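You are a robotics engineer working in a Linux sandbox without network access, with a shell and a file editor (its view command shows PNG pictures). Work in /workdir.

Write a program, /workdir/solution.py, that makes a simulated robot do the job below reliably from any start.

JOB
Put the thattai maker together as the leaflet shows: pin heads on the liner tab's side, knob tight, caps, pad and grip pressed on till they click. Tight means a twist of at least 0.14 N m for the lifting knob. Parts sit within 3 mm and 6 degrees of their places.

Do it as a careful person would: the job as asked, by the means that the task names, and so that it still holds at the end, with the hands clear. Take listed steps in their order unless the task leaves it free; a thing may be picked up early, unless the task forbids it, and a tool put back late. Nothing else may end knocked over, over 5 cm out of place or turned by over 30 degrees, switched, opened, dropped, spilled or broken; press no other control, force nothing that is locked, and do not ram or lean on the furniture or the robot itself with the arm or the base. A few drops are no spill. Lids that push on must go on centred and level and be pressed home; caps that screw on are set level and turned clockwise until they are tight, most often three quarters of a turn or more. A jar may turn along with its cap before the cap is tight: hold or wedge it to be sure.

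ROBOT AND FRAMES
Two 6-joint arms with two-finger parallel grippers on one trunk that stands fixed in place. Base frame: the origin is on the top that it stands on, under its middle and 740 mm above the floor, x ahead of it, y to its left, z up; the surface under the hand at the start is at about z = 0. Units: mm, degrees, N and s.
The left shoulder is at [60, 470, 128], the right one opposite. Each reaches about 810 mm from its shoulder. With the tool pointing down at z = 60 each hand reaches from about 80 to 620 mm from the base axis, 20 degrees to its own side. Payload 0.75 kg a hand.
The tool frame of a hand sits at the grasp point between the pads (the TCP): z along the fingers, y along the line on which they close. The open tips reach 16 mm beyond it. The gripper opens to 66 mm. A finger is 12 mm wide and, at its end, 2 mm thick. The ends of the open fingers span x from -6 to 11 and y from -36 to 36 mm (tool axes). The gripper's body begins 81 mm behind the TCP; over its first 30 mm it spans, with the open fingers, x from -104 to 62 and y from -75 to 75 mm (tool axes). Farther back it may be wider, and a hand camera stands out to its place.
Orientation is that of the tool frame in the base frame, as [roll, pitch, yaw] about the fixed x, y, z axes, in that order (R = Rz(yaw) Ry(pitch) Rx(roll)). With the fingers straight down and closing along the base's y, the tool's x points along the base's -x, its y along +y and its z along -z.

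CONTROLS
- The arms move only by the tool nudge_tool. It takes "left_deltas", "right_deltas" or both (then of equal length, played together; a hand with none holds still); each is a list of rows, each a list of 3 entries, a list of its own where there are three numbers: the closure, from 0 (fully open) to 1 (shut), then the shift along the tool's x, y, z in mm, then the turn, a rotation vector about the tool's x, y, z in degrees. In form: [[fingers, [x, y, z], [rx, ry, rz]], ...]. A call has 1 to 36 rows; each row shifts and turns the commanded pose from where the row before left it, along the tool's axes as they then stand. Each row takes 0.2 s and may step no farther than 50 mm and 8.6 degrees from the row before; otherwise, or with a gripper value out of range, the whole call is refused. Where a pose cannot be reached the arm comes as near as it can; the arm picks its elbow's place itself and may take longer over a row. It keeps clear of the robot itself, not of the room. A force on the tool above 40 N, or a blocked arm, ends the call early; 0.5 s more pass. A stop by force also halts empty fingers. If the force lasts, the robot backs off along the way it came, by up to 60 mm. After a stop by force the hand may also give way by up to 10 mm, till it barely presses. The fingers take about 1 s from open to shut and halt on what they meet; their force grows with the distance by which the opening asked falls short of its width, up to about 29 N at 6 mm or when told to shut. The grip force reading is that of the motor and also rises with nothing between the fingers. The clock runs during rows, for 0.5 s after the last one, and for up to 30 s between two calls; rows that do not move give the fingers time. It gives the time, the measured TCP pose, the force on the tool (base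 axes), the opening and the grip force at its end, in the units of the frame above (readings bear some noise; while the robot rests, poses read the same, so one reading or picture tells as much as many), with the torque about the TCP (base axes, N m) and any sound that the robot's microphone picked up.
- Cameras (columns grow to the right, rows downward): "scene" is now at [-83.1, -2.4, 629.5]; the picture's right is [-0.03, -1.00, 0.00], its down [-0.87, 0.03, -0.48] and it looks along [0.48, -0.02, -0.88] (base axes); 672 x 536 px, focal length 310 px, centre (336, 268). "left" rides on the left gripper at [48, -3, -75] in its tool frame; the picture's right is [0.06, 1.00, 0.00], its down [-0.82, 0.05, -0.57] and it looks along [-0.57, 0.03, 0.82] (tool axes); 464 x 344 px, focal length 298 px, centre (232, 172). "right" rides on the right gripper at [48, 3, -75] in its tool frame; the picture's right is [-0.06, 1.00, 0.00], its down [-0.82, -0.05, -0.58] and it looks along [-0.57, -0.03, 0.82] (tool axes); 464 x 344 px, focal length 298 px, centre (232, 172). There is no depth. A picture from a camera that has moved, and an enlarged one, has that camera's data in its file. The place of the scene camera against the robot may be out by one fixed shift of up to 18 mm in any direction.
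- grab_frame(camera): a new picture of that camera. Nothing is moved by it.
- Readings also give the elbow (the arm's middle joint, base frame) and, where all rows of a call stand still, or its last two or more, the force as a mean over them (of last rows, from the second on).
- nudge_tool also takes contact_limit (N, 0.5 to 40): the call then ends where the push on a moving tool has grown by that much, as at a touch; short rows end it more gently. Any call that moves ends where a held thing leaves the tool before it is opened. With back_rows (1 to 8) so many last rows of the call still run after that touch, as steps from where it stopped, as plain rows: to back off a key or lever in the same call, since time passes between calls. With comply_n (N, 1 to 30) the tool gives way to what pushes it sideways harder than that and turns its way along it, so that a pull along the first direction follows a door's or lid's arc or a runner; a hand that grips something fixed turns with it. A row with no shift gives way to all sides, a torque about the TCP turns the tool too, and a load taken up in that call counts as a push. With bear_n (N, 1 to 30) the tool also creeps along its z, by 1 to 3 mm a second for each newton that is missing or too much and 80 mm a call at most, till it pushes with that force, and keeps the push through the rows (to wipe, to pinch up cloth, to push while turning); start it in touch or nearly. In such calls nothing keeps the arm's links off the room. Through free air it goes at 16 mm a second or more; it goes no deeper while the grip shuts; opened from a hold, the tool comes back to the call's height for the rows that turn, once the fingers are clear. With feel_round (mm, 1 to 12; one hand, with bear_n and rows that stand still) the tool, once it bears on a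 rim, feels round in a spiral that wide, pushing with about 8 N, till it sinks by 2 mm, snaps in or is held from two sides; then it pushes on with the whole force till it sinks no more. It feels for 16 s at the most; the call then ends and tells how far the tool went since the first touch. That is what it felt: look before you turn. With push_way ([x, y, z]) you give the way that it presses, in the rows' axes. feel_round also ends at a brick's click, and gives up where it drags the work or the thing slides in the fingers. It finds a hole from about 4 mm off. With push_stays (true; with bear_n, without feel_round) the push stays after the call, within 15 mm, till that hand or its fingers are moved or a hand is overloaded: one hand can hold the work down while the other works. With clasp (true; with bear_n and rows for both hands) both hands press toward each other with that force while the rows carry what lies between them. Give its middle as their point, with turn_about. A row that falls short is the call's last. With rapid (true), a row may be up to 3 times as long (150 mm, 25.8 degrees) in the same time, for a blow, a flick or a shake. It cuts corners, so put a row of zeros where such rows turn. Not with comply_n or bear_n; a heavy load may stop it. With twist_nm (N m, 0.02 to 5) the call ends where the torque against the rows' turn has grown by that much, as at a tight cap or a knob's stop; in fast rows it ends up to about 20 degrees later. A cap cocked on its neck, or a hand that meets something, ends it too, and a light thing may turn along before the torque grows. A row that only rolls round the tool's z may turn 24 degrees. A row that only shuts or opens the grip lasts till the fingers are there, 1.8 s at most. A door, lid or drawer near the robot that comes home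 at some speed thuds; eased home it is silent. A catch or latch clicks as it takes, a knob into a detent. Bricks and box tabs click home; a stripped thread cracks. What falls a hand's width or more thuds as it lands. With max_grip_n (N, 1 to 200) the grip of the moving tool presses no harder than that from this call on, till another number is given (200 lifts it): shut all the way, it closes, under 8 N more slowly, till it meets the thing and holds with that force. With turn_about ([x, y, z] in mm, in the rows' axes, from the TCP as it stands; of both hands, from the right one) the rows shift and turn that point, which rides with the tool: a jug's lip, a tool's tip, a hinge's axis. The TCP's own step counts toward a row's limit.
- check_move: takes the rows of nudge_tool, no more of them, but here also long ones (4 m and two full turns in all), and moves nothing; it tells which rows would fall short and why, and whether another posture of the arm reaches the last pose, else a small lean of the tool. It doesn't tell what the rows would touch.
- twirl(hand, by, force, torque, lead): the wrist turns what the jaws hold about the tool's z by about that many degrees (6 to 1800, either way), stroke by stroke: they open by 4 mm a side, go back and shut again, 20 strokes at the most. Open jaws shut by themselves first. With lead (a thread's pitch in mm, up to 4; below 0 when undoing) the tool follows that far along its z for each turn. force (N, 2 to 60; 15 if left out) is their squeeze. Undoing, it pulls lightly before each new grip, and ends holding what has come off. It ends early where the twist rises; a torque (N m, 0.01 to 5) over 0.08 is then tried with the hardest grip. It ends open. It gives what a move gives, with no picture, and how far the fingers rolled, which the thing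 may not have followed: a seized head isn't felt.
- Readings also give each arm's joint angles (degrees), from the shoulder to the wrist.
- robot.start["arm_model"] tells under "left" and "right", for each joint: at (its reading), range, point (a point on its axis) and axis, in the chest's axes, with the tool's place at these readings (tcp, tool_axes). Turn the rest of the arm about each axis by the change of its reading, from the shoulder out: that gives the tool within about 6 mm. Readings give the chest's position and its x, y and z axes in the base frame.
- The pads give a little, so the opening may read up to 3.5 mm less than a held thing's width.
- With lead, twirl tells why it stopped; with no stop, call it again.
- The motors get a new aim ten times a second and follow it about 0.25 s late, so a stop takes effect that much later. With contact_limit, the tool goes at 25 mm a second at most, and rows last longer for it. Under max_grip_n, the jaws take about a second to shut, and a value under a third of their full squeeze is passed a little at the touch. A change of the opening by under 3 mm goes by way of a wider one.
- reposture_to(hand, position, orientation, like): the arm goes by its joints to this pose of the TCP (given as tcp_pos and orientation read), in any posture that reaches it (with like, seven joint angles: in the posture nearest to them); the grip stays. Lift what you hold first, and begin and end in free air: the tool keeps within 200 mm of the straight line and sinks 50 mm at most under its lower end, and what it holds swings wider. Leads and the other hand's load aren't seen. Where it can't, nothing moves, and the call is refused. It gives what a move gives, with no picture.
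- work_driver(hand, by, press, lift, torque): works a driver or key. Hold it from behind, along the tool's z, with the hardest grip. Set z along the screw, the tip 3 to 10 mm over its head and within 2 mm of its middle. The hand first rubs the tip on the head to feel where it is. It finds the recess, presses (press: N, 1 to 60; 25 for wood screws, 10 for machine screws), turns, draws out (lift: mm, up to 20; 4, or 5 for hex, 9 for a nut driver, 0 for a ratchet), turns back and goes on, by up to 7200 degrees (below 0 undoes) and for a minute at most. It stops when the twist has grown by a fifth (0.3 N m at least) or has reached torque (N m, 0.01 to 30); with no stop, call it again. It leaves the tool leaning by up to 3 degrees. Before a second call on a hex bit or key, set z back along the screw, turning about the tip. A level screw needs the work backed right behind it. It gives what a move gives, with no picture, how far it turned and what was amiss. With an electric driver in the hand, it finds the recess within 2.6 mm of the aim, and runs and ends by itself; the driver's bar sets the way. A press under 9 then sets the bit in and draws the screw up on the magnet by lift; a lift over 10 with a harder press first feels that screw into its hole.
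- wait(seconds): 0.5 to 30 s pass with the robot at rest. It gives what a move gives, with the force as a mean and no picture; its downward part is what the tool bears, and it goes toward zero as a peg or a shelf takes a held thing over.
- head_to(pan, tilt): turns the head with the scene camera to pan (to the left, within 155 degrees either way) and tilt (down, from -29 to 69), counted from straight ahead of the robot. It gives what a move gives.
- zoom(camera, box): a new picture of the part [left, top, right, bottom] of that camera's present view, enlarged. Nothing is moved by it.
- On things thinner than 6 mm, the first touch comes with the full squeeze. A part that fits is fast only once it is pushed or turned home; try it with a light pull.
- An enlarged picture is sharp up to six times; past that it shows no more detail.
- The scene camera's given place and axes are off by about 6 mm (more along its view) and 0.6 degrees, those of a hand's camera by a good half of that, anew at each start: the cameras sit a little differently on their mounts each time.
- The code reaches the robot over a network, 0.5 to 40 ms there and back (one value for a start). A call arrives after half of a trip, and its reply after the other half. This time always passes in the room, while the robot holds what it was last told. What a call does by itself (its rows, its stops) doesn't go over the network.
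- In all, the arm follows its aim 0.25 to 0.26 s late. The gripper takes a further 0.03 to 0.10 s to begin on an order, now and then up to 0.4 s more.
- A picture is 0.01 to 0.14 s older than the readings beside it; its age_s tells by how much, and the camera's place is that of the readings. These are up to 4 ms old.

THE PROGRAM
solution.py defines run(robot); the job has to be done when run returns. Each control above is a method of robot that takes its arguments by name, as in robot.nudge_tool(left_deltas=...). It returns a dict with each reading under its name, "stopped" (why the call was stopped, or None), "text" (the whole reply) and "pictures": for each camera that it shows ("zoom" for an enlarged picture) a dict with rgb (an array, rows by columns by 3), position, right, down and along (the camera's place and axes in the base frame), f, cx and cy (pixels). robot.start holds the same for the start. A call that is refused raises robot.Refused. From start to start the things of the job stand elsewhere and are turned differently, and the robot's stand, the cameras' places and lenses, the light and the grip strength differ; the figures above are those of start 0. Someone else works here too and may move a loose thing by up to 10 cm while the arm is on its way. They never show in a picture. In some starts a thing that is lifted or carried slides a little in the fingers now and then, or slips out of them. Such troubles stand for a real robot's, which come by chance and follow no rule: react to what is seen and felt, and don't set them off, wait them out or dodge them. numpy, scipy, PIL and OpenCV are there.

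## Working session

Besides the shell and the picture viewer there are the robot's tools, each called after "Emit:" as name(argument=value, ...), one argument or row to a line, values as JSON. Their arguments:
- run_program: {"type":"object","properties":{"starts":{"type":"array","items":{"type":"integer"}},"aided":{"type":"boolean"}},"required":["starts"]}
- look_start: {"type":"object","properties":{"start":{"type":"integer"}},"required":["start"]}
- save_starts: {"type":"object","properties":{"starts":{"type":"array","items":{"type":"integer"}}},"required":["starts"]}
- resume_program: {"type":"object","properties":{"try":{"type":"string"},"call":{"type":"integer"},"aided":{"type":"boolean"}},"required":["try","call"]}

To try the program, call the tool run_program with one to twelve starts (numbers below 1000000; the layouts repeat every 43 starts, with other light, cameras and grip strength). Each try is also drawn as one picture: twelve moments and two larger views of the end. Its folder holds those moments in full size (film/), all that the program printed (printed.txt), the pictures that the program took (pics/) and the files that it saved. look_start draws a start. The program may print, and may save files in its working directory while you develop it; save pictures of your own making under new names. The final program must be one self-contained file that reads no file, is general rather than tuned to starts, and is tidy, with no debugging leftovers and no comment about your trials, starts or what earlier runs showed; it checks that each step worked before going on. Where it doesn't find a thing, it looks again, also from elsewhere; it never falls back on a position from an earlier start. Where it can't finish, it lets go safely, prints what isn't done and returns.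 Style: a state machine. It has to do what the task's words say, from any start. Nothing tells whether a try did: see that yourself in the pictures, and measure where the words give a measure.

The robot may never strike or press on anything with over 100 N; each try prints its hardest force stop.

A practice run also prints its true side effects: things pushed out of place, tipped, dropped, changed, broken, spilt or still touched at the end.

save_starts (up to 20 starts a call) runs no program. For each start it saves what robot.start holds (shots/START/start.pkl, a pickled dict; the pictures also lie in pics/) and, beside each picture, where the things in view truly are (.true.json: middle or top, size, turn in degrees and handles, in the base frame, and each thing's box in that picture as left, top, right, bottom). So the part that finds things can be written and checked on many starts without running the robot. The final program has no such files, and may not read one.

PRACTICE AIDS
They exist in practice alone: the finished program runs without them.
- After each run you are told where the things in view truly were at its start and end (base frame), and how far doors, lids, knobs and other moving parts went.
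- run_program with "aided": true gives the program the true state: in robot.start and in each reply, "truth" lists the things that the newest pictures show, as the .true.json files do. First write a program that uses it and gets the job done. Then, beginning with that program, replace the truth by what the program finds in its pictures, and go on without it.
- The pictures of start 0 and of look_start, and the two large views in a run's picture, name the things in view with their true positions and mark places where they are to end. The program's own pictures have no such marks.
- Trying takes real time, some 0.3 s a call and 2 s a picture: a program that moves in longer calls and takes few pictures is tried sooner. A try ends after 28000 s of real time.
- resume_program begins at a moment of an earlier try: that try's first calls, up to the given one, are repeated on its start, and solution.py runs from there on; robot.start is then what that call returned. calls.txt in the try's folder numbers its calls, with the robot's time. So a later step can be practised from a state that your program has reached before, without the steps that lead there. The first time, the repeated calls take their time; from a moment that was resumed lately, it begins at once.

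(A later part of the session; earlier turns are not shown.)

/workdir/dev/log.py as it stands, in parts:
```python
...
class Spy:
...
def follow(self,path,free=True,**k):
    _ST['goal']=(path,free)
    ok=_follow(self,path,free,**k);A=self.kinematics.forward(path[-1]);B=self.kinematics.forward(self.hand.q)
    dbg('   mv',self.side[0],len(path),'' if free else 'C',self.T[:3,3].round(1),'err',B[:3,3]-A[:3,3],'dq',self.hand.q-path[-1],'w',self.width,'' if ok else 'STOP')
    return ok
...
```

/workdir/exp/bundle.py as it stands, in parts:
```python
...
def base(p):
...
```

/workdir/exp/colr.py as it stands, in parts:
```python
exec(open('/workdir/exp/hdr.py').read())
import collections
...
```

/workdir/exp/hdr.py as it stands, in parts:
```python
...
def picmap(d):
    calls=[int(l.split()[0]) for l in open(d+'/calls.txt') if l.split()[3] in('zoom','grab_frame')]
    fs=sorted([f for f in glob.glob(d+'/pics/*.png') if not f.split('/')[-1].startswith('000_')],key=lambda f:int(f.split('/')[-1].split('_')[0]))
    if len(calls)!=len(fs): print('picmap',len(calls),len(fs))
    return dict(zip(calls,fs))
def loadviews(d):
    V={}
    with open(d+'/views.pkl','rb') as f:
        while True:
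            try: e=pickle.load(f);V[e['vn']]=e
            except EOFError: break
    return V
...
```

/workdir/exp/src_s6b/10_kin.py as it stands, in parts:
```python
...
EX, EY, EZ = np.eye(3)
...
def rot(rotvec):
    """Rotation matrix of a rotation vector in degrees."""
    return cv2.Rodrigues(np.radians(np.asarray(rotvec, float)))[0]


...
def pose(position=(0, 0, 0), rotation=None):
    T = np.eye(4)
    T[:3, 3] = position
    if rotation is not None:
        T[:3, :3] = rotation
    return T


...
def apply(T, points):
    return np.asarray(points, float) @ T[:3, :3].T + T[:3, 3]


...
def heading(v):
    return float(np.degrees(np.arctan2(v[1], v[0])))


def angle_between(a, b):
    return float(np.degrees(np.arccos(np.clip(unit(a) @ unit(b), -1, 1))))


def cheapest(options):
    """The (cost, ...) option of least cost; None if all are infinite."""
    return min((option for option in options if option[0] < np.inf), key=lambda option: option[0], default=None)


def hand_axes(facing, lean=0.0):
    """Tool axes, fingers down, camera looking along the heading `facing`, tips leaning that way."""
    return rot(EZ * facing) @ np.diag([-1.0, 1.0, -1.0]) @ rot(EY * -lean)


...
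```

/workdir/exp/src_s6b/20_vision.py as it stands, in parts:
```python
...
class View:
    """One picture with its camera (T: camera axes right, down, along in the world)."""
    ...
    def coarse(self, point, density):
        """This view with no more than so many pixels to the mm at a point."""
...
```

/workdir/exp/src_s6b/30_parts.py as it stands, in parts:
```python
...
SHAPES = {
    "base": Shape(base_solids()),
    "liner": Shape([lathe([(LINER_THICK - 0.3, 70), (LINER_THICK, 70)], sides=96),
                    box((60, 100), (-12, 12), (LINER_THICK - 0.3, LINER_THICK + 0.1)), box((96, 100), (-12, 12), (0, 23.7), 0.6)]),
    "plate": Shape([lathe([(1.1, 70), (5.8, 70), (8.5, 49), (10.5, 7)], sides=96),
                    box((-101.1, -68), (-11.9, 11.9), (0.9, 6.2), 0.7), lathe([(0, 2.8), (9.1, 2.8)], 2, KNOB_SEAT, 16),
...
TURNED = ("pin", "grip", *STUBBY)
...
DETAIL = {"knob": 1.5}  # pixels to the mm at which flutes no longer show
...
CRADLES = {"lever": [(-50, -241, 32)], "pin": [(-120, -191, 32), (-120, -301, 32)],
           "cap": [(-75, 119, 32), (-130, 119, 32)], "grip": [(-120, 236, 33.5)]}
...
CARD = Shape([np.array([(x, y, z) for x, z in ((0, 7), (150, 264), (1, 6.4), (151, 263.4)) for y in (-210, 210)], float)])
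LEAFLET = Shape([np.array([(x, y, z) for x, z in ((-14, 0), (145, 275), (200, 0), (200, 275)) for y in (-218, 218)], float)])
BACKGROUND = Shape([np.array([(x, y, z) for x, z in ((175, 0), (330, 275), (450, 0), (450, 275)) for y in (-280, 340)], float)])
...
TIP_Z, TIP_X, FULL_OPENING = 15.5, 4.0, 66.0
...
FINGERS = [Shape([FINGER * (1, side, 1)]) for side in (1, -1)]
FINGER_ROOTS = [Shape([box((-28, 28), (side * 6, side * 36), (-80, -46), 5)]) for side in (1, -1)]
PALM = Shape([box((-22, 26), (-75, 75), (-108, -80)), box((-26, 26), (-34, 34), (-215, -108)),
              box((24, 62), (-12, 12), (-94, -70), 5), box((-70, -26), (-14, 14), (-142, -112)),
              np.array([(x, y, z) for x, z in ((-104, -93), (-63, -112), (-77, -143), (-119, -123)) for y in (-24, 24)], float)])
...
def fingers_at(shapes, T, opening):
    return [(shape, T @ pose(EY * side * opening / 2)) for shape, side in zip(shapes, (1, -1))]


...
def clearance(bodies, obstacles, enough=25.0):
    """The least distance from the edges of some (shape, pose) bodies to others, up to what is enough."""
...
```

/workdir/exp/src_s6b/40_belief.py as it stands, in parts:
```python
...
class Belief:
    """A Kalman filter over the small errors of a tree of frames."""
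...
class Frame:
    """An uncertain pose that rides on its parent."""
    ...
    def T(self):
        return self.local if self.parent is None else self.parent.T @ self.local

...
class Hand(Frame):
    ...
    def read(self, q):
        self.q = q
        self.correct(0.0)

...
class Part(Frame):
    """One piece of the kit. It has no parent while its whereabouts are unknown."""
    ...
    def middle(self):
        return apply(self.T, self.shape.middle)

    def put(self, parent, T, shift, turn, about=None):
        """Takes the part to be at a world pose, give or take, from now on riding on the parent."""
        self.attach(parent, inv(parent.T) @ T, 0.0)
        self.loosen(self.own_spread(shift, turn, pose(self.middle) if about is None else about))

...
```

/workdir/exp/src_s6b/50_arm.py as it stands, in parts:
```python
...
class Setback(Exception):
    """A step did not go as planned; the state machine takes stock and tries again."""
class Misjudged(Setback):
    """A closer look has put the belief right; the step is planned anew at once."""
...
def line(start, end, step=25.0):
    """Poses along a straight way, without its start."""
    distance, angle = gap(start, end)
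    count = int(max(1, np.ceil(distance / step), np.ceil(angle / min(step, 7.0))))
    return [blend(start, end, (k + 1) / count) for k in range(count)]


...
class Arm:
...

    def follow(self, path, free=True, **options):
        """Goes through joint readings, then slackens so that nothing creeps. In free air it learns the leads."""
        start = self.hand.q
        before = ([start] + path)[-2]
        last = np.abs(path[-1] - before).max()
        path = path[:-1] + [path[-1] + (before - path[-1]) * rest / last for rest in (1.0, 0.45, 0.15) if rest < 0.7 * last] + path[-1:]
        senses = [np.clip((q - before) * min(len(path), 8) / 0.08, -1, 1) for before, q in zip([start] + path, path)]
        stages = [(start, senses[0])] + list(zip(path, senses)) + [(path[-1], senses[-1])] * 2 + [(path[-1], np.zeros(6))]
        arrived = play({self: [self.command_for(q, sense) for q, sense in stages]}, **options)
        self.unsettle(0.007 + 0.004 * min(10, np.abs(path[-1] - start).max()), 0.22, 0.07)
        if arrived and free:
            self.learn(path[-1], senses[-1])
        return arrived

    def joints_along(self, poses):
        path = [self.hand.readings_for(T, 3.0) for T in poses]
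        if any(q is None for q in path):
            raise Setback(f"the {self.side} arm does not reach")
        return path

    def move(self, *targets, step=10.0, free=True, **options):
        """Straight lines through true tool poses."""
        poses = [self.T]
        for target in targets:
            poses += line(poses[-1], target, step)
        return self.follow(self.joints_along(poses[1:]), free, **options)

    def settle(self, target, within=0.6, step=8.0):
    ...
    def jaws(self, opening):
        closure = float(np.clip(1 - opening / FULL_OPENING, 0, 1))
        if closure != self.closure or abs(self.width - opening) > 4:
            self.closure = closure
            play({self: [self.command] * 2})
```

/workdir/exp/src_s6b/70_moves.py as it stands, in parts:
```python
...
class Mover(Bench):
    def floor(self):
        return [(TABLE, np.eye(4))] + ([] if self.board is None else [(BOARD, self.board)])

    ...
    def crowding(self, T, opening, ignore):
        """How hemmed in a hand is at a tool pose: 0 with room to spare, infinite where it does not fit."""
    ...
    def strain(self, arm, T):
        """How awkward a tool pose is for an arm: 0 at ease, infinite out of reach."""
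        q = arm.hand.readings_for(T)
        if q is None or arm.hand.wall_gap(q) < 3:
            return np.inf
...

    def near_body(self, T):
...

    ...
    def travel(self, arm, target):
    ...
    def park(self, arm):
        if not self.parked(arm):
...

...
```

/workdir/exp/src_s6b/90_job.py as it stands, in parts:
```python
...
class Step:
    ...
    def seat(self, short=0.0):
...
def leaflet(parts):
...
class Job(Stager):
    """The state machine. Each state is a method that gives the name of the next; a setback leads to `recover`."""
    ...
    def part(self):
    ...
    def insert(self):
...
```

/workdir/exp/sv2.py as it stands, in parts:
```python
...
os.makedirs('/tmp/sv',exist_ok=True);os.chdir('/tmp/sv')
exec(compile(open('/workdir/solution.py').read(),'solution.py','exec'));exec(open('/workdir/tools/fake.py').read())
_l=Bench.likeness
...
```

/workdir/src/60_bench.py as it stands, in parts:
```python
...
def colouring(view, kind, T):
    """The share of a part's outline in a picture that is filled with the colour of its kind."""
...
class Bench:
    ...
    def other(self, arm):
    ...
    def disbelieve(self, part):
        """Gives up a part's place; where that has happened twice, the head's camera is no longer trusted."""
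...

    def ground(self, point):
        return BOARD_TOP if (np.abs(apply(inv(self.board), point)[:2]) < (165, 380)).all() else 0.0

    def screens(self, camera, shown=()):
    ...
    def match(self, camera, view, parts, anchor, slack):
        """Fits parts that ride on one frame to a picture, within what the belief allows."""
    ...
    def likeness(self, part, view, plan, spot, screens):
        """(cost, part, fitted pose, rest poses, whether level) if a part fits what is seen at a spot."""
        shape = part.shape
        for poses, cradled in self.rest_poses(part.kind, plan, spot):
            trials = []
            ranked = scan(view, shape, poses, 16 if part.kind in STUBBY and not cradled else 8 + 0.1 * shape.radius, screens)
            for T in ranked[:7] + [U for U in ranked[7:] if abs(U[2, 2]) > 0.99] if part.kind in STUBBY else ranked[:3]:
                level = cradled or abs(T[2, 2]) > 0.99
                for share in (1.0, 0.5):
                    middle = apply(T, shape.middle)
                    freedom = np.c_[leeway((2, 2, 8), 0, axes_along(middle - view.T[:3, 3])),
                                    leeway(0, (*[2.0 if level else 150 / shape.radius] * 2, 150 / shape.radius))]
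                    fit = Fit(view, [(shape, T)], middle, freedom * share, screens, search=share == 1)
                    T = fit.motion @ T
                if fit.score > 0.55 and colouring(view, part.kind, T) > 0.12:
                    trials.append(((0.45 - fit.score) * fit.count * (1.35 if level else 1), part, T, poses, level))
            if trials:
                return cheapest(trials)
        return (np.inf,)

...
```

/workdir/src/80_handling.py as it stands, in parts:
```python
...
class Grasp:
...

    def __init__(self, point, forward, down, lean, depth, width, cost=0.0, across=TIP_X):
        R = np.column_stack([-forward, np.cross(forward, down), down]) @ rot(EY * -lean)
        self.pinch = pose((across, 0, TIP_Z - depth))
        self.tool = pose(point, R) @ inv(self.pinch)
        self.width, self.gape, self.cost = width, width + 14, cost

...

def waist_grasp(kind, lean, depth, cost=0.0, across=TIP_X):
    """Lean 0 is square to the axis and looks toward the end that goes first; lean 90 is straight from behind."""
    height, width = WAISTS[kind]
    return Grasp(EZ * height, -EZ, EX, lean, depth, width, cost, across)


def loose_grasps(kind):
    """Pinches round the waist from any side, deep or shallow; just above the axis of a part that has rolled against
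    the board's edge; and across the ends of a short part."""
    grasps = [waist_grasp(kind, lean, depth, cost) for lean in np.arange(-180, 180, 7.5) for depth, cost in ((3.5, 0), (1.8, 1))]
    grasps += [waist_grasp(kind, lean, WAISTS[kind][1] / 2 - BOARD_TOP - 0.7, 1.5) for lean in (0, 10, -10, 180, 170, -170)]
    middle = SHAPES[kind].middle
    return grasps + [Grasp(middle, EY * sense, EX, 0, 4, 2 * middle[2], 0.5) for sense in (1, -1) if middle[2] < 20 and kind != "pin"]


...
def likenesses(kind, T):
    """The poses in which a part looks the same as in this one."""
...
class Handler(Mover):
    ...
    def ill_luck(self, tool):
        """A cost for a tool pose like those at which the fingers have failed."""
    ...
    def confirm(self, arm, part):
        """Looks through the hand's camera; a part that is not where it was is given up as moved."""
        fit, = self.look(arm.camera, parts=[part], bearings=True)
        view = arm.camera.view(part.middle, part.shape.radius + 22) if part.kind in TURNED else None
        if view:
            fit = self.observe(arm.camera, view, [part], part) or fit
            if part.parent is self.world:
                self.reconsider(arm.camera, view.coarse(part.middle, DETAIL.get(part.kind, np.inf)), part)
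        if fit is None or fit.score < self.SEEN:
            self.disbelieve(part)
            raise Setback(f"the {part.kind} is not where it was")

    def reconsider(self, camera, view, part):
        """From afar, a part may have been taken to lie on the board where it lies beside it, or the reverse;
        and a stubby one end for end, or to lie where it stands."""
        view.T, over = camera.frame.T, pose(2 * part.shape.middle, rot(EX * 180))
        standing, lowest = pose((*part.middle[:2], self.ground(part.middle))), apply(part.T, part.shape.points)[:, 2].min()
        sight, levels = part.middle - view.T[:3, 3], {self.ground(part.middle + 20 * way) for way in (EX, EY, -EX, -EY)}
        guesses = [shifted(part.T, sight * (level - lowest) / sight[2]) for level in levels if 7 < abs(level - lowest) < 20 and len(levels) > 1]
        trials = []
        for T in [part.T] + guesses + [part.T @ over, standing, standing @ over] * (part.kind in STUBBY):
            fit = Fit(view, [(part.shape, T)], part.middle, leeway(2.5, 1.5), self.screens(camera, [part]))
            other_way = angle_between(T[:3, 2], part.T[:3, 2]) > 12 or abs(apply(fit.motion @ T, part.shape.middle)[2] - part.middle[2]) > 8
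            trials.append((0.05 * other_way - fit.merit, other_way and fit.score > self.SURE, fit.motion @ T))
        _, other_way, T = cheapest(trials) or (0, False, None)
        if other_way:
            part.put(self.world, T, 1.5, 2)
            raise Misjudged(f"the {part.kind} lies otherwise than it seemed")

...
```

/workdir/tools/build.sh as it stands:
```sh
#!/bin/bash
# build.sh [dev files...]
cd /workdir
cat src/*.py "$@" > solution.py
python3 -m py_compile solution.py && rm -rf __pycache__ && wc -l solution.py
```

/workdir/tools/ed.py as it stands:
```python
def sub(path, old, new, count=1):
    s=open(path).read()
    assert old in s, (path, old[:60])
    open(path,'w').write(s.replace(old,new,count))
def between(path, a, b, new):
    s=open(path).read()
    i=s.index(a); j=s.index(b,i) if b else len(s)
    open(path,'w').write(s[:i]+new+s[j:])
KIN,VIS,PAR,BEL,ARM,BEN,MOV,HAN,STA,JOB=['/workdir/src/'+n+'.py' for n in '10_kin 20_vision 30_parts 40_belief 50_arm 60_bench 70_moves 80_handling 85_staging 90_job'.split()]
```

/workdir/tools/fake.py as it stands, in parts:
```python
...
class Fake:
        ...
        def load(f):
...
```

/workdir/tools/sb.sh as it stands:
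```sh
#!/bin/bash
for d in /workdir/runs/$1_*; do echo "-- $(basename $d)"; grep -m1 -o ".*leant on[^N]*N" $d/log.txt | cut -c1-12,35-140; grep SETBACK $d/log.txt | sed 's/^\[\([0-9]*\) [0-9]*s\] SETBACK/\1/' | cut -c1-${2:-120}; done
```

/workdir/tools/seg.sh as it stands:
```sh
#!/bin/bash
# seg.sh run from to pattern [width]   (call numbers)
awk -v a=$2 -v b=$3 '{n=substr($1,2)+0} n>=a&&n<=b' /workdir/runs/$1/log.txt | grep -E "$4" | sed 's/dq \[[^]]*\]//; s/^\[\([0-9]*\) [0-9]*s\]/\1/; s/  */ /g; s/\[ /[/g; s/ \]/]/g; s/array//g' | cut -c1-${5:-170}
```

```bash
cd /workdir && sed -i 's/BOARD_TOP - 0.7, 1.5)/BOARD_TOP - 1.3, 1.5)/' src/80_handling.py && tools/build.sh dev/log.py dev/job.py && cat > exp/recon.py <<'EOF'
import glob
from PIL import Image
exec(open('/workdir/exp/hdr.py').read()[open('/workdir/exp/hdr.py').read().index('def loadviews'):]) if 'picmap' not in globals() else 0
N=0
class Cam: pass
for d in sorted(glob.glob('/workdir/runs/03[245]_*')):
    PM=picmap(d);V=loadviews(d);state='';prev=None;want=[]
    for l in open(d+'/log.txt'):
        m=re.match(r'\[(\d+) \d+s\] +(?:===== (\w+)|obs (left|right) (\w+) ([\d.]+))',l)
        if m and m[2]: state=m[2]
        if m and m[4]:
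            if state in('fetch','regrasp') and m[4] in TURNED and prev==(int(m[1])-1,m[4]) and float(m[5])>.42: want.append(int(m[1]))
            prev=(int(m[1]),m[4])
    e0=[e for e in V.values() if len(e['bodies'])==11][6]
    cr=np.array([CRADLES['lever'][0],CRADLES['grip'][0]]);P=np.array([apply(T,SHAPES[k].middle) for k,T in e0['bodies'] if k in('lever','grip')])
    R=rot(EZ*(heading(P[1]-P[0])-heading(cr[1]-cr[0])));J.board=pose((P.mean(0)-R@cr.mean(0))*(1,1,0),R)
    for n in want:
        e=V[n];im=np.array(Image.open(PM[n]).convert('RGB'))
        v=View(dict(rgb=im,f=e['f'],cx=e['c'][0]+.5,cy=e['c'][1]+.5,right=EX,down=EY,along=EZ),e['T'])
        H=e['hands'][e['cam']=='right']
        i=min((np.linalg.norm(T[:3,3]-H[0][:3,3]),i) for i,(k,T) in enumerate(e['bodies']) if k==e['name'])[1]
        p=[p for p in J.parts.values() if p.kind==e['name']][0];p.put(J.world,e['bodies'][i][1],1,1);was=p.middle.copy()
        c=Cam();c.frame=Cam();c.frame.T=e['T']
        J.screens=lambda *a:[(SHAPES[k],T,-.1) for j,(k,T) in enumerate(e['bodies']) if j!=i]+[(*b,1.) for b in fingers_at(FINGERS,*H)]
        N+=1;col=colouring(v,p.kind,p.T)
        if col<.2: print(d[-12:],n,p.kind,'colour',round(col,2))
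        try: Handler.reconsider(J,c,v.coarse(p.middle,DETAIL.get(p.kind,np.inf)),p)
        except Misjudged: print(d[-12:],n,p.kind,was.round(),p.middle.round(),round(angle_between(p.T[:3,2],e['bodies'][i][1][:3,2])))
print(N)
EOF
grep -n "reconsider\|hdr" exp/dry.py | cut -c1-200; python3 exp/dry.py 20 exp/recon.py 2>&1 | tail -22
```

```text
2237 solution.py
Traceback (most recent call last):
  File "/workdir/exp/dry.py", line 59, in <module>
    J=Job(F);survey(J);[J.park(a) for a in J.arms];exec(open('/workdir/'+sys.argv[2]).read());sys.exit()
                                                   ~~~~^^^^^^^^^^^^^^^^^^^^^^^^^^^^^^^^^^^^^^
  File "<string>", line 7, in <module>
NameError: name 'picmap' is not defined
```

```bash
cd /workdir && python3 - <<'EOF'
s=open('exp/recon.py').read().split('\n')
s[:3]=["exec(open('/workdir/exp/hdr.py').read())","J=Handler.__new__(Handler);J.belief=Belief();J.world=Frame(J.belief,None,np.eye(4),np.zeros((6,6)));J.parts={n:Part(J.belief,k) for n,k in J.KIT.items()}"]
open('exp/recon.py','w').write('\n'.join(s))
EOF
python3 exp/recon.py 2>&1 | tail -22
```

```text
032_start235 1726 pad [208. 416.  19.] [209. 417.   9.] 0
032_start235 1732 pad [208. 416.  19.] [209. 416.  10.] 1
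032_start278 3735 pad [202. 410.  11.] [202. 411.   9.] 24
035_start318 625 cap [225.  93.  32.] [225.  93.  33.] 177
035_start320 690 grip [525. 145.  24.] [529. 140.  12.] 1
035_start320 726 grip colour 0.0
035_start320 730 grip colour 0.0
035_start320 773 grip colour 0.0
035_start320 777 grip colour 0.05
317
```

```bash
cd /workdir && python3 - <<'EOF'
import sys; sys.path.insert(0,'/workdir/tools')
from ed import *
def r(a,b):
    global s
    assert s.count(a)==1,a
    s=s.replace(a,b)
s=open(HAN).read()
r("        if fit is None or fit.score < self.SEEN:\n","        if fit is None or fit.score < self.SEEN or (view and colouring(view, part.kind, part.T) < 0.08):\n")
open(HAN,'w').write(s)
s=open(ARM).read()
r("def follow(self, path, free=True, **options):","def follow(self, path, free=True):")
r("for q, sense in stages]}, **options)","for q, sense in stages]})")
r('''    def move(self, *targets, step=10.0, free=True, **options):
        """Straight lines through true tool poses."""
        poses = [self.T]
        for target in targets:
            poses += line(poses[-1], target, step)
        return self.follow(self.joints_along(poses[1:]), free, **options)
''','''    def move(self, target, step, free=True):
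        """A straight line to a true tool pose."""
        return self.follow(self.joints_along(line(self.T, target, step)), free)
''')
open(ARM,'w').write(s)
EOF
grep -n "\.move(" src/*.py | grep -v "step=" ; cat > dev/resume.py <<'EOF'

def resume(robot,folder,call,ndone):
    with open(f'/workdir/runs/{folder}/views.pkl','rb') as f:
        while True:
            x=pickle.load(f)
            if x['n']>call: break
            if len(x['bodies'])==11: e=x
    J=Job(Spy(robot));T={n:b[1] for n,b in zip(J.parts,e['bodies'])}
    J.base.put(J.world,T['base'],(8,8,.2),(.1,.1,3))
    for s in J.steps[:ndone]: s.done=True;s.fast=s.finish!='release';s.part.put(s.host,s.seat(),1,1)
    J.step=J.steps[ndone]
    for a in J.arms: a.jaws(FULL_OPENING)
    J.run()
def run(robot): resume(robot,'035_start320',674,9)
EOF
tools/build.sh dev/log.py dev/job.py; python3 exp/dry.py 19; tools/build.sh dev/log.py dev/job.py dev/resume.py; sed -n 674,677p runs/035_start320/calls.txt | cut -c1-90
```

```text
2234 solution.py
19 316s cpu6 slid1 laid0 low cap: Arm.move() missing 1 required positional argument: 'step'|low cap: the left arm cannot get out of the way|Not done: low cap, knob, pad, lever, high pin, high cap, grip
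2248 solution.py
674 1303.0 s nudge_tool
675 1305.0 s nudge_tool
676 1306.1 s nudge_tool
677 1307.4 s nudge_tool
```

Emit:
resume_program(
  try="035_start320",
  call=678,
)

```text
start 320: the program crashed; ended at 1313 s after 0 calls; force stops 0; side effects: none; picture: runs/036_start320/film.png
truly, at the start (base frame, mm): hinged base middle [371.0, 20.0, 47.0], turned -89.0 degrees; liner disc middle [437.0, -244.0, 24.0], turned -89.0 degrees; top plate middle [431.0, 255.0, 23.0], turned -6.0 degrees; lever arm middle [306.0, -222.0, 32.0], turned -179.0 degrees; hinge pin middle [235.0, -173.0, 32.0], turned 91.0 degrees; hinge pin middle [237.0, -283.0, 32.0], turned 91.0 degrees; pressure pad middle [268.0, 200.0, 19.0], turned -78.0 degrees; lifting knob middle [215.0, 180.0, 26.0], turned 87.0 degrees; hand grip middle [228.0, 254.0, 34.0], turned -89.0 degrees; pin cap middle [275.0, 138.0, 32.0], turned -89.0 degrees; pin cap middle [220.0, 137.0, 32.0], turned -89.0 degrees; teal parts board middle [352.0, 20.0, 16.0], turned -89.0 degrees; thattai maker leaflet middle [645.0, 12.0, 133.0], turned -91.0 degrees
truly, at the end (base frame, mm): hinged base middle [305.0, -2.0, 47.0], turned -88.0 degrees; liner disc middle [308.0, -17.0, 44.0], turned -88.0 degrees; top plate middle [320.0, 15.0, 45.0], turned -89.0 degrees; lever arm middle [295.0, -2.0, 69.0], turned -88.0 degrees; hinge pin middle [214.0, -8.0, 69.0], turned 2.0 degrees; hinge pin middle [396.0, -1.0, 43.0], turned -97.0 degrees; lifting knob middle [304.0, 87.0, 55.0], turned 147.0 degrees; hand grip middle [526.0, 159.0, 11.0], turned -179.0 degrees; pin cap middle [213.0, 25.0, 69.0], turned 2.0 degrees; pin cap middle [395.0, 31.0, 43.0], turned 2.0 degrees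; checked cloth middle [649.0, -349.0, 16.0], its own corners [[683.0, -314.0, 1.0], [625.0, -250.0, 3.0], [592.0, -419.0, 7.0], [747.0, -433.0, 1.0]], 29% lying open
Traceback (most recent call last):
  File "solution.py", line 2248, in run
    def run(robot): resume(robot,'035_start320',674,9)
                    ~~~~~~^^^^^^^^^^^^^^^^^^^^^^^^^^^^
  File "solution.py", line 2242, in resume
    J=Job(Spy(robot));T={n:b[1] for n,b in zip(J.parts,e['bodies'])}
  File "solution.py", line 1745, in __init__
    super().__init__(Link(robot))
    ~~~~~~~~~~~~~~~~^^^^^^^^^^^^^
  File "solution.py", line 1388, in __init__
    super().__init__(robot)
    ~~~~~~~~~~~~~~~~^^^^^^^
  File "solution.py", line 983, in __init__
    self.left, self.right = self.arms = [Arm(robot, side, self.trunk) for side in ("left", "right")]
                                         ~~~^^^^^^^^^^^^^^^^^^^^^^^^^
  File "solution.py", line 762, in __init__
    self.camera = Camera(robot, side, Frame(trunk.belief, self.hand, pose((48, 3 * m, -75), mount.as_matrix()), spread_of(3, 0.3)))
                  ~~~~~~^^^^^^^^^^^^^^^^^^^^^^^^^^^^^^^^^^^^^^^^^^^^^^^^^^^^^^^^^^^^^^^^^^^^^^^^^^^^^^^^^^^^^^^^^^^^^^^^^^^^^^^^^^^
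  File "solution.py", line 701, in __init__
    self.lens = View(robot.start["pictures"][name])
                     ~~~~~~~~~~~~~~~~~~~~~~~^^^^^^
KeyError: 'left'
```

```bash
cd /workdir && d=$(ls -t runs | head -1); echo $d; tools/seg.sh $d 0 900 'SETBACK|PINCH|FITT|LAYOUT [1-9]|search|leant|DONE' 150
```

```text
036_start320
```

```bash
cd /workdir && sed -i 's/def move(self, target, step, free=True)/def move(self, target, step=10.0, free=True)/' src/50_arm.py && sed -i "s/^    J=Job(Spy(robot));T=/    robot.start['pictures']={c:robot.grab_frame(camera=c)['pictures'][c] for c in ('left','right','scene')};_ST['n']=3\n&/" dev/resume.py && tools/build.sh dev/log.py dev/job.py; python3 exp/dry.py 19; tools/build.sh dev/log.py dev/job.py dev/resume.py
```

```text
2234 solution.py
19 1006s cpu12 slid1 laid0 OK
2249 solution.py
```

Emit:
resume_program(
  try="035_start320",
  call=678,
)

```text
start 320: the program ran to its end; ended at 1651 s after 160 calls; force stops 0; side effects: none; picture: runs/037_start320/film.png
truly, at the start (base frame, mm): hinged base middle [371.0, 20.0, 47.0], turned -89.0 degrees; liner disc middle [437.0, -244.0, 24.0], turned -89.0 degrees; top plate middle [431.0, 255.0, 23.0], turned -6.0 degrees; lever arm middle [306.0, -222.0, 32.0], turned -179.0 degrees; hinge pin middle [235.0, -173.0, 32.0], turned 91.0 degrees; hinge pin middle [237.0, -283.0, 32.0], turned 91.0 degrees; pressure pad middle [268.0, 200.0, 19.0], turned -78.0 degrees; lifting knob middle [215.0, 180.0, 26.0], turned 87.0 degrees; hand grip middle [228.0, 254.0, 34.0], turned -89.0 degrees; pin cap middle [275.0, 138.0, 32.0], turned -89.0 degrees; pin cap middle [220.0, 137.0, 32.0], turned -89.0 degrees; teal parts board middle [352.0,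 20.0, 16.0], turned -89.0 degrees; thattai maker leaflet middle [645.0, 12.0, 133.0], turned -91.0 degrees
truly, at the end (base frame, mm): hinged base middle [305.0, -2.0, 47.0], turned -88.0 degrees; liner disc middle [308.0, -17.0, 44.0], turned -88.0 degrees; top plate middle [320.0, 15.0, 45.0], turned -89.0 degrees; lever arm middle [295.0, -2.0, 69.0], turned -88.0 degrees; hinge pin middle [214.0, -8.0, 69.0], turned 2.0 degrees; hinge pin middle [396.0, -1.0, 43.0], turned -97.0 degrees; lifting knob middle [304.0, 87.0, 55.0], turned 147.0 degrees; hand grip middle [533.0, 158.0, 11.0], turned -178.0 degrees; pin cap middle [213.0, 25.0, 69.0], turned 2.0 degrees; pin cap middle [395.0, 31.0, 43.0], turned 2.0 degrees; checked cloth middle [649.0, -349.0, 16.0], its own corners [[683.0, -314.0, 1.0], [625.0, -250.0, 3.0], [592.0, -419.0, 7.0], [747.0, -433.0, 1.0]], 29% lying open
grip: no hand can take the grip as it lies
grip: the left hand does not hold the grip
grip: no hand can take the grip as it lies
grip: no hand can take the grip as it lies
grip: no hand can take the grip as it lies
grip: the grip is not found
Not done: grip
```

```bash
cd /workdir && d=$(ls -t runs | head -1); echo $d; tools/seg.sh $d 0 900 'SETBACK|PINCH|FITT|LAYOUT [1-9]|search|leant|DONE' 150
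```

```text
037_start320
32 FITTINGS []
32 FITTINGS [(0.4, 'l'), (0.4, 'l'), (0.6, 'l')]
38 SETBACK grip regrasp no hand can take the grip as it lies @ 
42 FITTINGS [(0.5, 'l'), (1.5, 'l')]
57 PINCH left grip [525.4 143.7 22.] tilt 87 hd 92 w 14.0 q [38. 42. 64. -15. 66. -49.] tilt 15 off [2.1 -5.1 9.4]
57 SETBACK grip fetch the left hand does not hold the grip @ pick check_hold
66 FITTINGS []
66 FITTINGS [(0.4, 'l'), (0.4, 'l'), (0.6, 'l')]
71 SETBACK grip regrasp no hand can take the grip as it lies @ 
77 FITTINGS []
77 FITTINGS [(0.4, 'l'), (0.4, 'l'), (0.6, 'l')]
82 SETBACK grip regrasp no hand can take the grip as it lies @ 
88 FITTINGS []
88 FITTINGS [(0.4, 'l'), (0.4, 'l'), (0.6, 'l')]
93 SETBACK grip regrasp no hand can take the grip as it lies @ 
99 ===== search grip
158 SETBACK grip search the grip is not found @ 
```

```bash
cd /workdir && tools/build.sh dev/log.py dev/job.py >/dev/null; tools/seg.sh 037_start320 0 58 'SURVEY|obs.*grip' 120 | cut -c1-125; cat > exp/why320.py <<'EOF'
E={}
with open('/workdir/runs/037_start320/views.pkl','rb') as f:
    while True:
        try: e=pickle.load(f);E[e['n']]=e
        except EOFError: break
g=J.parts['grip'];print('true board edge',apply(J.board,(165,140,0)).round(),'leaflet',J.leaflet[1][:3,3].round())
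for n in (32,42,66,77):
    e=E[max(k for k in E if k<=n)];T=[T for k,T in e['bodies'] if k=='grip'][0];g.put(J.world,T,1,1)
    print(n,g.middle.round(1),T[:3,2].round(2))
G=waist_grasp('grip',0,-2.3)
for U in likenesses('grip',g.T):
    T=U@G.tool
    if T[2,2]<-.8:
        f=fingers_at(FINGERS,T,G.gape);b=fingers_at(FINGER_ROOTS,T,G.gape)+[(PALM,T)]
        print(T[:3,2].round(2),'floor %.1f'%clearance(f,J.floor()),'leaf %.1f %.1f'%(clearance(f,[J.leaflet]),clearance(b,[J.leaflet])),J.strain(J.left,T))
EOF
python3 exp/dry.py 19 exp/why320.py | tail -12
```

```text
12 obs scene grip 0.77 n134 [-4.5 -1.14 4.52 0.28 0.03 0.29] a1.0 0.1s
12 SURVEY missing [] leaflet True [554. 3. 3.] base [316. -14.2 49.1] yaw -87.8 tilt 0.1 pad [301.6 -14.7 55.1] tilt 0 h
42 obs scene grip 0.72 n133 [-1.22 -0.29 1.65 0.83 1.13 -0.63] a0.5 0.1s
42 SURVEY missing [] leaflet True [554. 3. 3.] base [315.8 -14.6 49.1] yaw -87.7 tilt 0.1 pad [301.3 -15.2 55.1] tilt 0 
46 obs left grip 0.89 n102 [0.32 -0.37 -1.82 -0.6 -0.86 -2.21] a1.6 0.0s
47 obs left grip 0.88 n136 [0.45 0.06 -0.6 -0.53 0.51 -0.41] a1.3 0.0s
50 obs left grip 0.76 n153 [0.48 -0.2 -0.73 -0.61 0.63 -0.26] a1.0 0.0s
51 obs left grip 0.76 n166 [0.24 -0.19 -0.65 -0.46 0.57 -0.19] a0.9 0.0s
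true board edge [515. 163.   0.] leaflet [352.  20.   0.]
32 [534.8 146.7  13.5] [-0.1   0.99  0.07]
42 [524.9 144.1  24. ] [-0.08  0.99  0.09]
66 [541.8 145.5   8.9] [-0.04  1.   -0.  ]
77 [535.2  84.9  11.6] [ 0.01 -1.   -0.01]
[-0.5   0.   -0.87] floor 3.8 leaf -50.0 -78.9 inf
[-0.26  0.01 -0.97] floor 6.4 leaf -34.7 -50.9 inf
[-0.    0.01 -1.  ] floor 1.8 leaf -17.4 -19.9 inf
[ 0.26  0.01 -0.97] floor 1.2 leaf -14.8 7.0 0.04527885842079955
[ 0.5   0.01 -0.87] floor -1.8 leaf -10.4 25.0 0.0
```

```bash
cd /workdir && python3 - <<'EOF'
import sys; sys.path.insert(0,'/workdir/tools')
from ed import *
def r(a,b):
    global s
    assert s.count(a)==1,a
    s=s.replace(a,b)
s=open(PAR).read();r("((-14, 0), (145, 275)","((-4, 0), (145, 275)");open(PAR,'w').write(s)
s=open(BEN).read()
r('''    def ground(self, point):
''','''    def ground(self, point):
        """What lies under a part's middle; nothing comes to rest on the board's very edge."""
''')
r("[:2]) < (165, 380)).all()","[:2]) < (159, 374)).all()")
r("colouring(view, part.kind, T) > 0.12","colouring(view, part.kind, T) > 0.15")
open(BEN,'w').write(s)
s=open(HAN).read()
r("self.width, self.gape, self.cost = width, width + 14, cost","self.width, self.gape, self.cost = width, width + spare, cost")
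r("depth, width, cost=0.0, across=TIP_X):","depth, width, cost=0.0, across=TIP_X, spare=14):")
r("def waist_grasp(kind, lean, depth, cost=0.0, across=TIP_X):","def waist_grasp(kind, lean, depth, cost=0.0, **options):")
r("lean, depth, width, cost, across)","lean, depth, width, cost, **options)")
r("BOARD_TOP - 1.3, 1.5) for","BOARD_TOP - 1.3, 1.5, spare=7) for")
r('''    def reconsider(self''','''    def peer_at(self, part):
        """Looks at a part from close by, with whichever hand's camera gets there most easily."""
        stations = []
        for arm, facing in itertools.product(self.arms, range(0, 360, 30)):
            R = hand_axes(facing)
            T = pose(part.middle - R @ apply(arm.camera.frame.local, EZ * 200), R)
            stations.append((self.strain(arm, T) + self.crowding(T, FULL_OPENING, ()) + self.near_body(T) + self.ill_luck(T), arm, T))
        if cheapest(stations):
            _, arm, T = cheapest(stations)
            self.misses.append(T)
            self.park(self.other(arm))
            self.travel(arm, T)
            arm.jaws(FULL_OPENING)
            self.confirm(arm, part)

    def reconsider(self''')
open(HAN,'w').write(s)
s=open(JOB).read()
r('''                self.disbelieve(part)
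                raise Setback(f"no hand can take''','''                self.peer_at(part)
                raise Misjudged(f"no hand can take''')
open(JOB,'w').write(s)
EOF
tools/build.sh dev/log.py dev/job.py; python3 exp/dry.py 19; ls runs | grep "^03[25]_" | xargs -P2 -n1 python3 exp/sv2.py 2>&1 | cut -c1-110 | tail -20; tools/build.sh dev/log.py dev/job.py dev/resume.py
```

```text
2250 solution.py
19 1006s cpu14 slid1 laid0 OK
   knob [ 536. -380.   22.] pic 12 -3.1 (90, np.False_)
035_start325 [] [288.7 123.1  19. ] tilt 0 hd 57 [213.6 272.3  26. ] tilt 0 hd -134
   pad [188. 432.  22.] pic 21 -60.8 (180, np.True_)
   knob [302. 308.  22.] pic 22 -28.4 (1, np.True_)
   knob [ 96. 354.  22.] pic 24 inf False
   knob [158. 414.  22.] pic 25 inf False
   knob [ 28. 354.  22.] pic 26 inf False
035_start326 [] [195.4 439.6   7. ] tilt 180 hd -171 [294.4 300.6  26. ] tilt 0 hd -125
   pad [312. 338.  22.] pic 24 -50.6 (0, np.True_)
   knob [166. 208.  22.] pic 25 -29.0 (0, np.True_)
   knob [ 154. -410.   22.] pic 26 inf False
   knob [  98. -358.   22.] pic 26 inf False
   knob [  28. -356.   22.] pic 26 inf False
035_start329 [] [312.8 335.8  19. ] tilt 0 hd -3 [165.6 204.3  14. ] tilt 0 hd -150
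   pad [214. 452.  22.] pic 22 -58.3 (0, np.True_)
   knob [286. 418.  22.] pic 23 -32.3 (1, np.True_)
   knob [  94. -358.   22.] pic 24 inf False
   knob [ 152. -414.   22.] pic 25 inf False
   knob [  26. -356.   22.] pic 24 inf False
035_start337 [] [216.9 461.2   7. ] tilt 0 hd 98 [283. 421.  14.] tilt 0 hd -154
2265 solution.py
```

Emit:
resume_program(
  try="035_start320",
  call=678,
)

```text
start 320: the program ran to its end; ended at 1627 s after 176 calls; force stops 0; side effects: none; picture: runs/038_start320/film.png
truly, at the start (base frame, mm): hinged base middle [371.0, 20.0, 47.0], turned -89.0 degrees; liner disc middle [437.0, -244.0, 24.0], turned -89.0 degrees; top plate middle [431.0, 255.0, 23.0], turned -6.0 degrees; lever arm middle [306.0, -222.0, 32.0], turned -179.0 degrees; hinge pin middle [235.0, -173.0, 32.0], turned 91.0 degrees; hinge pin middle [237.0, -283.0, 32.0], turned 91.0 degrees; pressure pad middle [268.0, 200.0, 19.0], turned -78.0 degrees; lifting knob middle [215.0, 180.0, 26.0], turned 87.0 degrees; hand grip middle [228.0, 254.0, 34.0], turned -89.0 degrees; pin cap middle [275.0, 138.0, 32.0], turned -89.0 degrees; pin cap middle [220.0, 137.0, 32.0], turned -89.0 degrees; teal parts board middle [352.0, 20.0, 16.0], turned -89.0 degrees; thattai maker leaflet middle [645.0, 12.0, 133.0], turned -91.0 degrees
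truly, at the end (base frame, mm): hinged base middle [305.0, -2.0, 47.0], turned -88.0 degrees; liner disc middle [308.0, -17.0, 44.0], turned -88.0 degrees; top plate middle [320.0, 15.0, 45.0], turned -89.0 degrees; lever arm middle [295.0, -3.0, 69.0], turned -88.0 degrees; hinge pin middle [214.0, -8.0, 69.0], turned -56.0 degrees; hinge pin middle [396.0, -1.0, 43.0], turned -95.0 degrees; pressure pad middle [291.0, -1.0, 55.0], turned -94.0 degrees; lifting knob middle [304.0, 87.0, 55.0], turned 147.0 degrees; hand grip middle [367.0, 0.0, 69.0], turned 92.0 degrees; pin cap middle [213.0, 24.0, 69.0], turned 2.0 degrees; pin cap middle [395.0, 31.0, 43.0], turned 2.0 degrees; checked cloth middle [649.0, -349.0, 16.0], its own corners [[683.0, -314.0, 1.0], [625.0, -250.0, 3.0], [592.0, -419.0, 7.0], [747.0, -433.0, 1.0]], 29% lying open
grip: the left hand does not hold the grip
grip: the left hand does not hold the grip
The thattai maker is put together.
```

```bash
cd /workdir && d=$(ls -t runs | head -1); echo $d; tools/seg.sh $d 0 900 'SETBACK|PINCH|LAID|search|leant|DONE' 150
```

```text
038_start320
44 PINCH left grip [534.5 147.4 13.] tilt 88 hd 93 w 0.0 q [38. 40. 67. -14. 65. 129.] tilt 15 off [-1.4 5.1 9.]
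44 SETBACK grip regrasp the left hand does not hold the grip @ relay pick check_hold
65 PINCH left grip [534.2 146.2 13.2] tilt 89 hd 92 w 0.0 q [38. 40. 67. -13. 63. -50.] tilt 15 off [1.3 -3.9 6.8]
65 SETBACK grip regrasp the left hand does not hold the grip @ relay pick check_hold
91 PINCH left grip [544.4 147.8 9.2] tilt 89 hd 92 w 20.4 q [33. 38. 72. -1. 55. -60.] tilt 15 off [-0.7 1.1 -1.7]
104 LAID [321. 209. 23.] [1. 0. 0.]
114 PINCH left grip [356.8 211.1 23.7] tilt 90 hd -0 w 20.4 q [41. 15. 109. -3. 57. -142.] tilt 0 off [0.8 0.5 -0.9]
150 PINCH right pin [224.5 -19.4 69.2] tilt 90 hd -88 w 16.6 q [56. 9. 129. 108. 30. -130.] tilt 55 off [-1.9 -0.3 -0.1]
169 DONE grip [0.5 0.4 0.7] base [315.5 -14. 49.] yaw -88.1 tilt 0.2
```

```bash
cd /workdir && cp -r src exp/src_s6c; tools/build.sh dev/log.py dev/job.py; ls runs | grep "^03[25]_\|^029" | xargs -P2 -n1 python3 exp/sv2.py 2>&1 | grep "^0" | grep -vc " \[\] "; tools/seg.sh 035_start320 470 560 'SETBACK|INS lever|PINCH|DONE' 100
```

```text
2250 solution.py
1
472 INS lever (28,) seen 0.81 [27.6 0.7 0.3] inhand [-1.2 0.3 1.9] [-0.6 -0.7 0.1]
476 INS lever (15,) seen 0.81 [21.5 2. 4.9] inhand [-1.5 0.4 1.7] [-0.3 -5.9 -0.5]
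480 INS lever (15,) seen 0.86 [10. 0.5 0.4] inhand [-1.4 0.4 2.] [0.3 -5.9 -0.4]
484 INS lever (0,) seen 0.86 [0.3 1.5 1.] inhand [-1.1 0.3 2.1] [1. -6.8 -0.5]
488 INS lever (0,) seen 0.84 [0.3 0.8 1.2] inhand [-1.1 0.2 2.2] [1.8 -7.6 -0.5]
496 INS lever () seen 0.80 [-2.6 0.6 1.6] 
496 SETBACK lever verify the lever is not home @ 
510 PINCH left lever [304.6 -13.3 67.6] yaw -87.3 tilt 1.8 w 13.2 q [66. 37. 61. -3. 84. -114.] tilt
515 INS lever (0,) seen 0.75 [1.3 1.4 1.5] inhand [-1.8 -0.2 2.1] [1.5 -0. 0.3]
519 INS lever (0,) seen 0.75 [-0.1 0.5 1.3] inhand [-3. -0.3 2.] [1.6 1. 0.4]
527 INS lever () seen 0.79 [1. 2.5 0.8] 
527 SETBACK lever verify the lever is not home @ 
540 PINCH left lever [307.9 -14.5 70.6] yaw -87.8 tilt 0.6 w 13.2 q [66. 36. 62. -2. 82. -115.] tilt
545 INS lever (0,) seen 0.84 [0.3 2.7 1.4] inhand [0.4 -0.1 2.9] [-0.8 0.6 -0.1]
549 INS lever (0,) seen 0.75 [1.5 2.3 0.5] inhand [-0.1 -0.1 3.4] [-0.5 0.5 -0.2]
553 INS lever (0,) seen 0.77 [1.3 1.4 0.5] inhand [0.5 -0.2 3.3] [0.2 0.1 -0.2]
```

```bash
cd /workdir && seq 0 42 | xargs -P2 -n1 python3 exp/dry.py | grep -v "OK$" | cut -c1-200; for d in runs/035_*; do echo -n "$(grep -c 'INS lever (0,' $d/log.txt) $(grep -h 'DONE lever' $d/log.txt | sed 's/ \+/ /g; s/.*DONE[^[]*\(\[[^]]*\]\).*/\1/') $(grep -c 'INS high pin (36' $d/log.txt); "; done
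```

```text
2 [1.3 1.4 0.9] 1; 2 [1.2 1.1 0.6] 1; 3 [-0.8 1.5 1.9] 1; 1 [-0.2 0.8 1. ] 1; 1 [0.5 0.4 1.5] 1; 2 [0.5 0.8 1.5] 1; 1 [0.5 0.7 0.6] 1; 7 [-0.7 1.8 1.3] 1; 1 [0.7 0.9 1. ] 1; 3 [-0.8 0.5 0.7] 1; 1 [0.8 0.9 0.9] 1; 0  0; 
```

```bash
cd /workdir && ls runs | grep "^03[25]_\|^029" | xargs -P2 -n1 python3 exp/sv2.py 2>&1 | grep "^0" | grep -v " \[\] " | cut -c1-140 | tee /tmp/miss; r=$(cut -d' ' -f1 /tmp/miss); grep -m1 SURVEY runs/$r/log.txt | cut -c1-60
```

```text
029_start251 ['pad'] [0. 0. 7.] tilt 0 hd 0 [296.3 411.7  14. ] tilt 0 hd -150
[27 9s] SURVEY missing [] leaflet True [538.  -1.  -5.] base
```

```bash
cd /workdir && python3 exp/sv2.py 029_start251 2>&1 | cut -c1-100 | head -4; sed -i 's/^                if fit.score > 0.55 and colouring(view, part.kind, T) > 0.15:/                if part.kind=="pad": print(round(fit.score,2),round(colouring(view, part.kind, T),2),end=" | ")\n&/' solution.py; python3 exp/sv2.py 029_start251 2>&1 | head -1 | cut -c1-200; tools/build.sh dev/log.py dev/job.py; grep -n "def view\|def zoom" -A7 exp/sv2.py | cut -c1-170 | head -12
```

```text
   pad [214. 434.  22.] pic 17 inf False
   knob [286. 402.  22.] pic 12 -26.2 (1, np.True_)
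   knob [ 288. -172.   22.] pic 19 inf False
   knob [ 290. -234.   22.] pic 16 inf False
   pad [214. 434.  22.] pic 17 inf False
2250 solution.py
```

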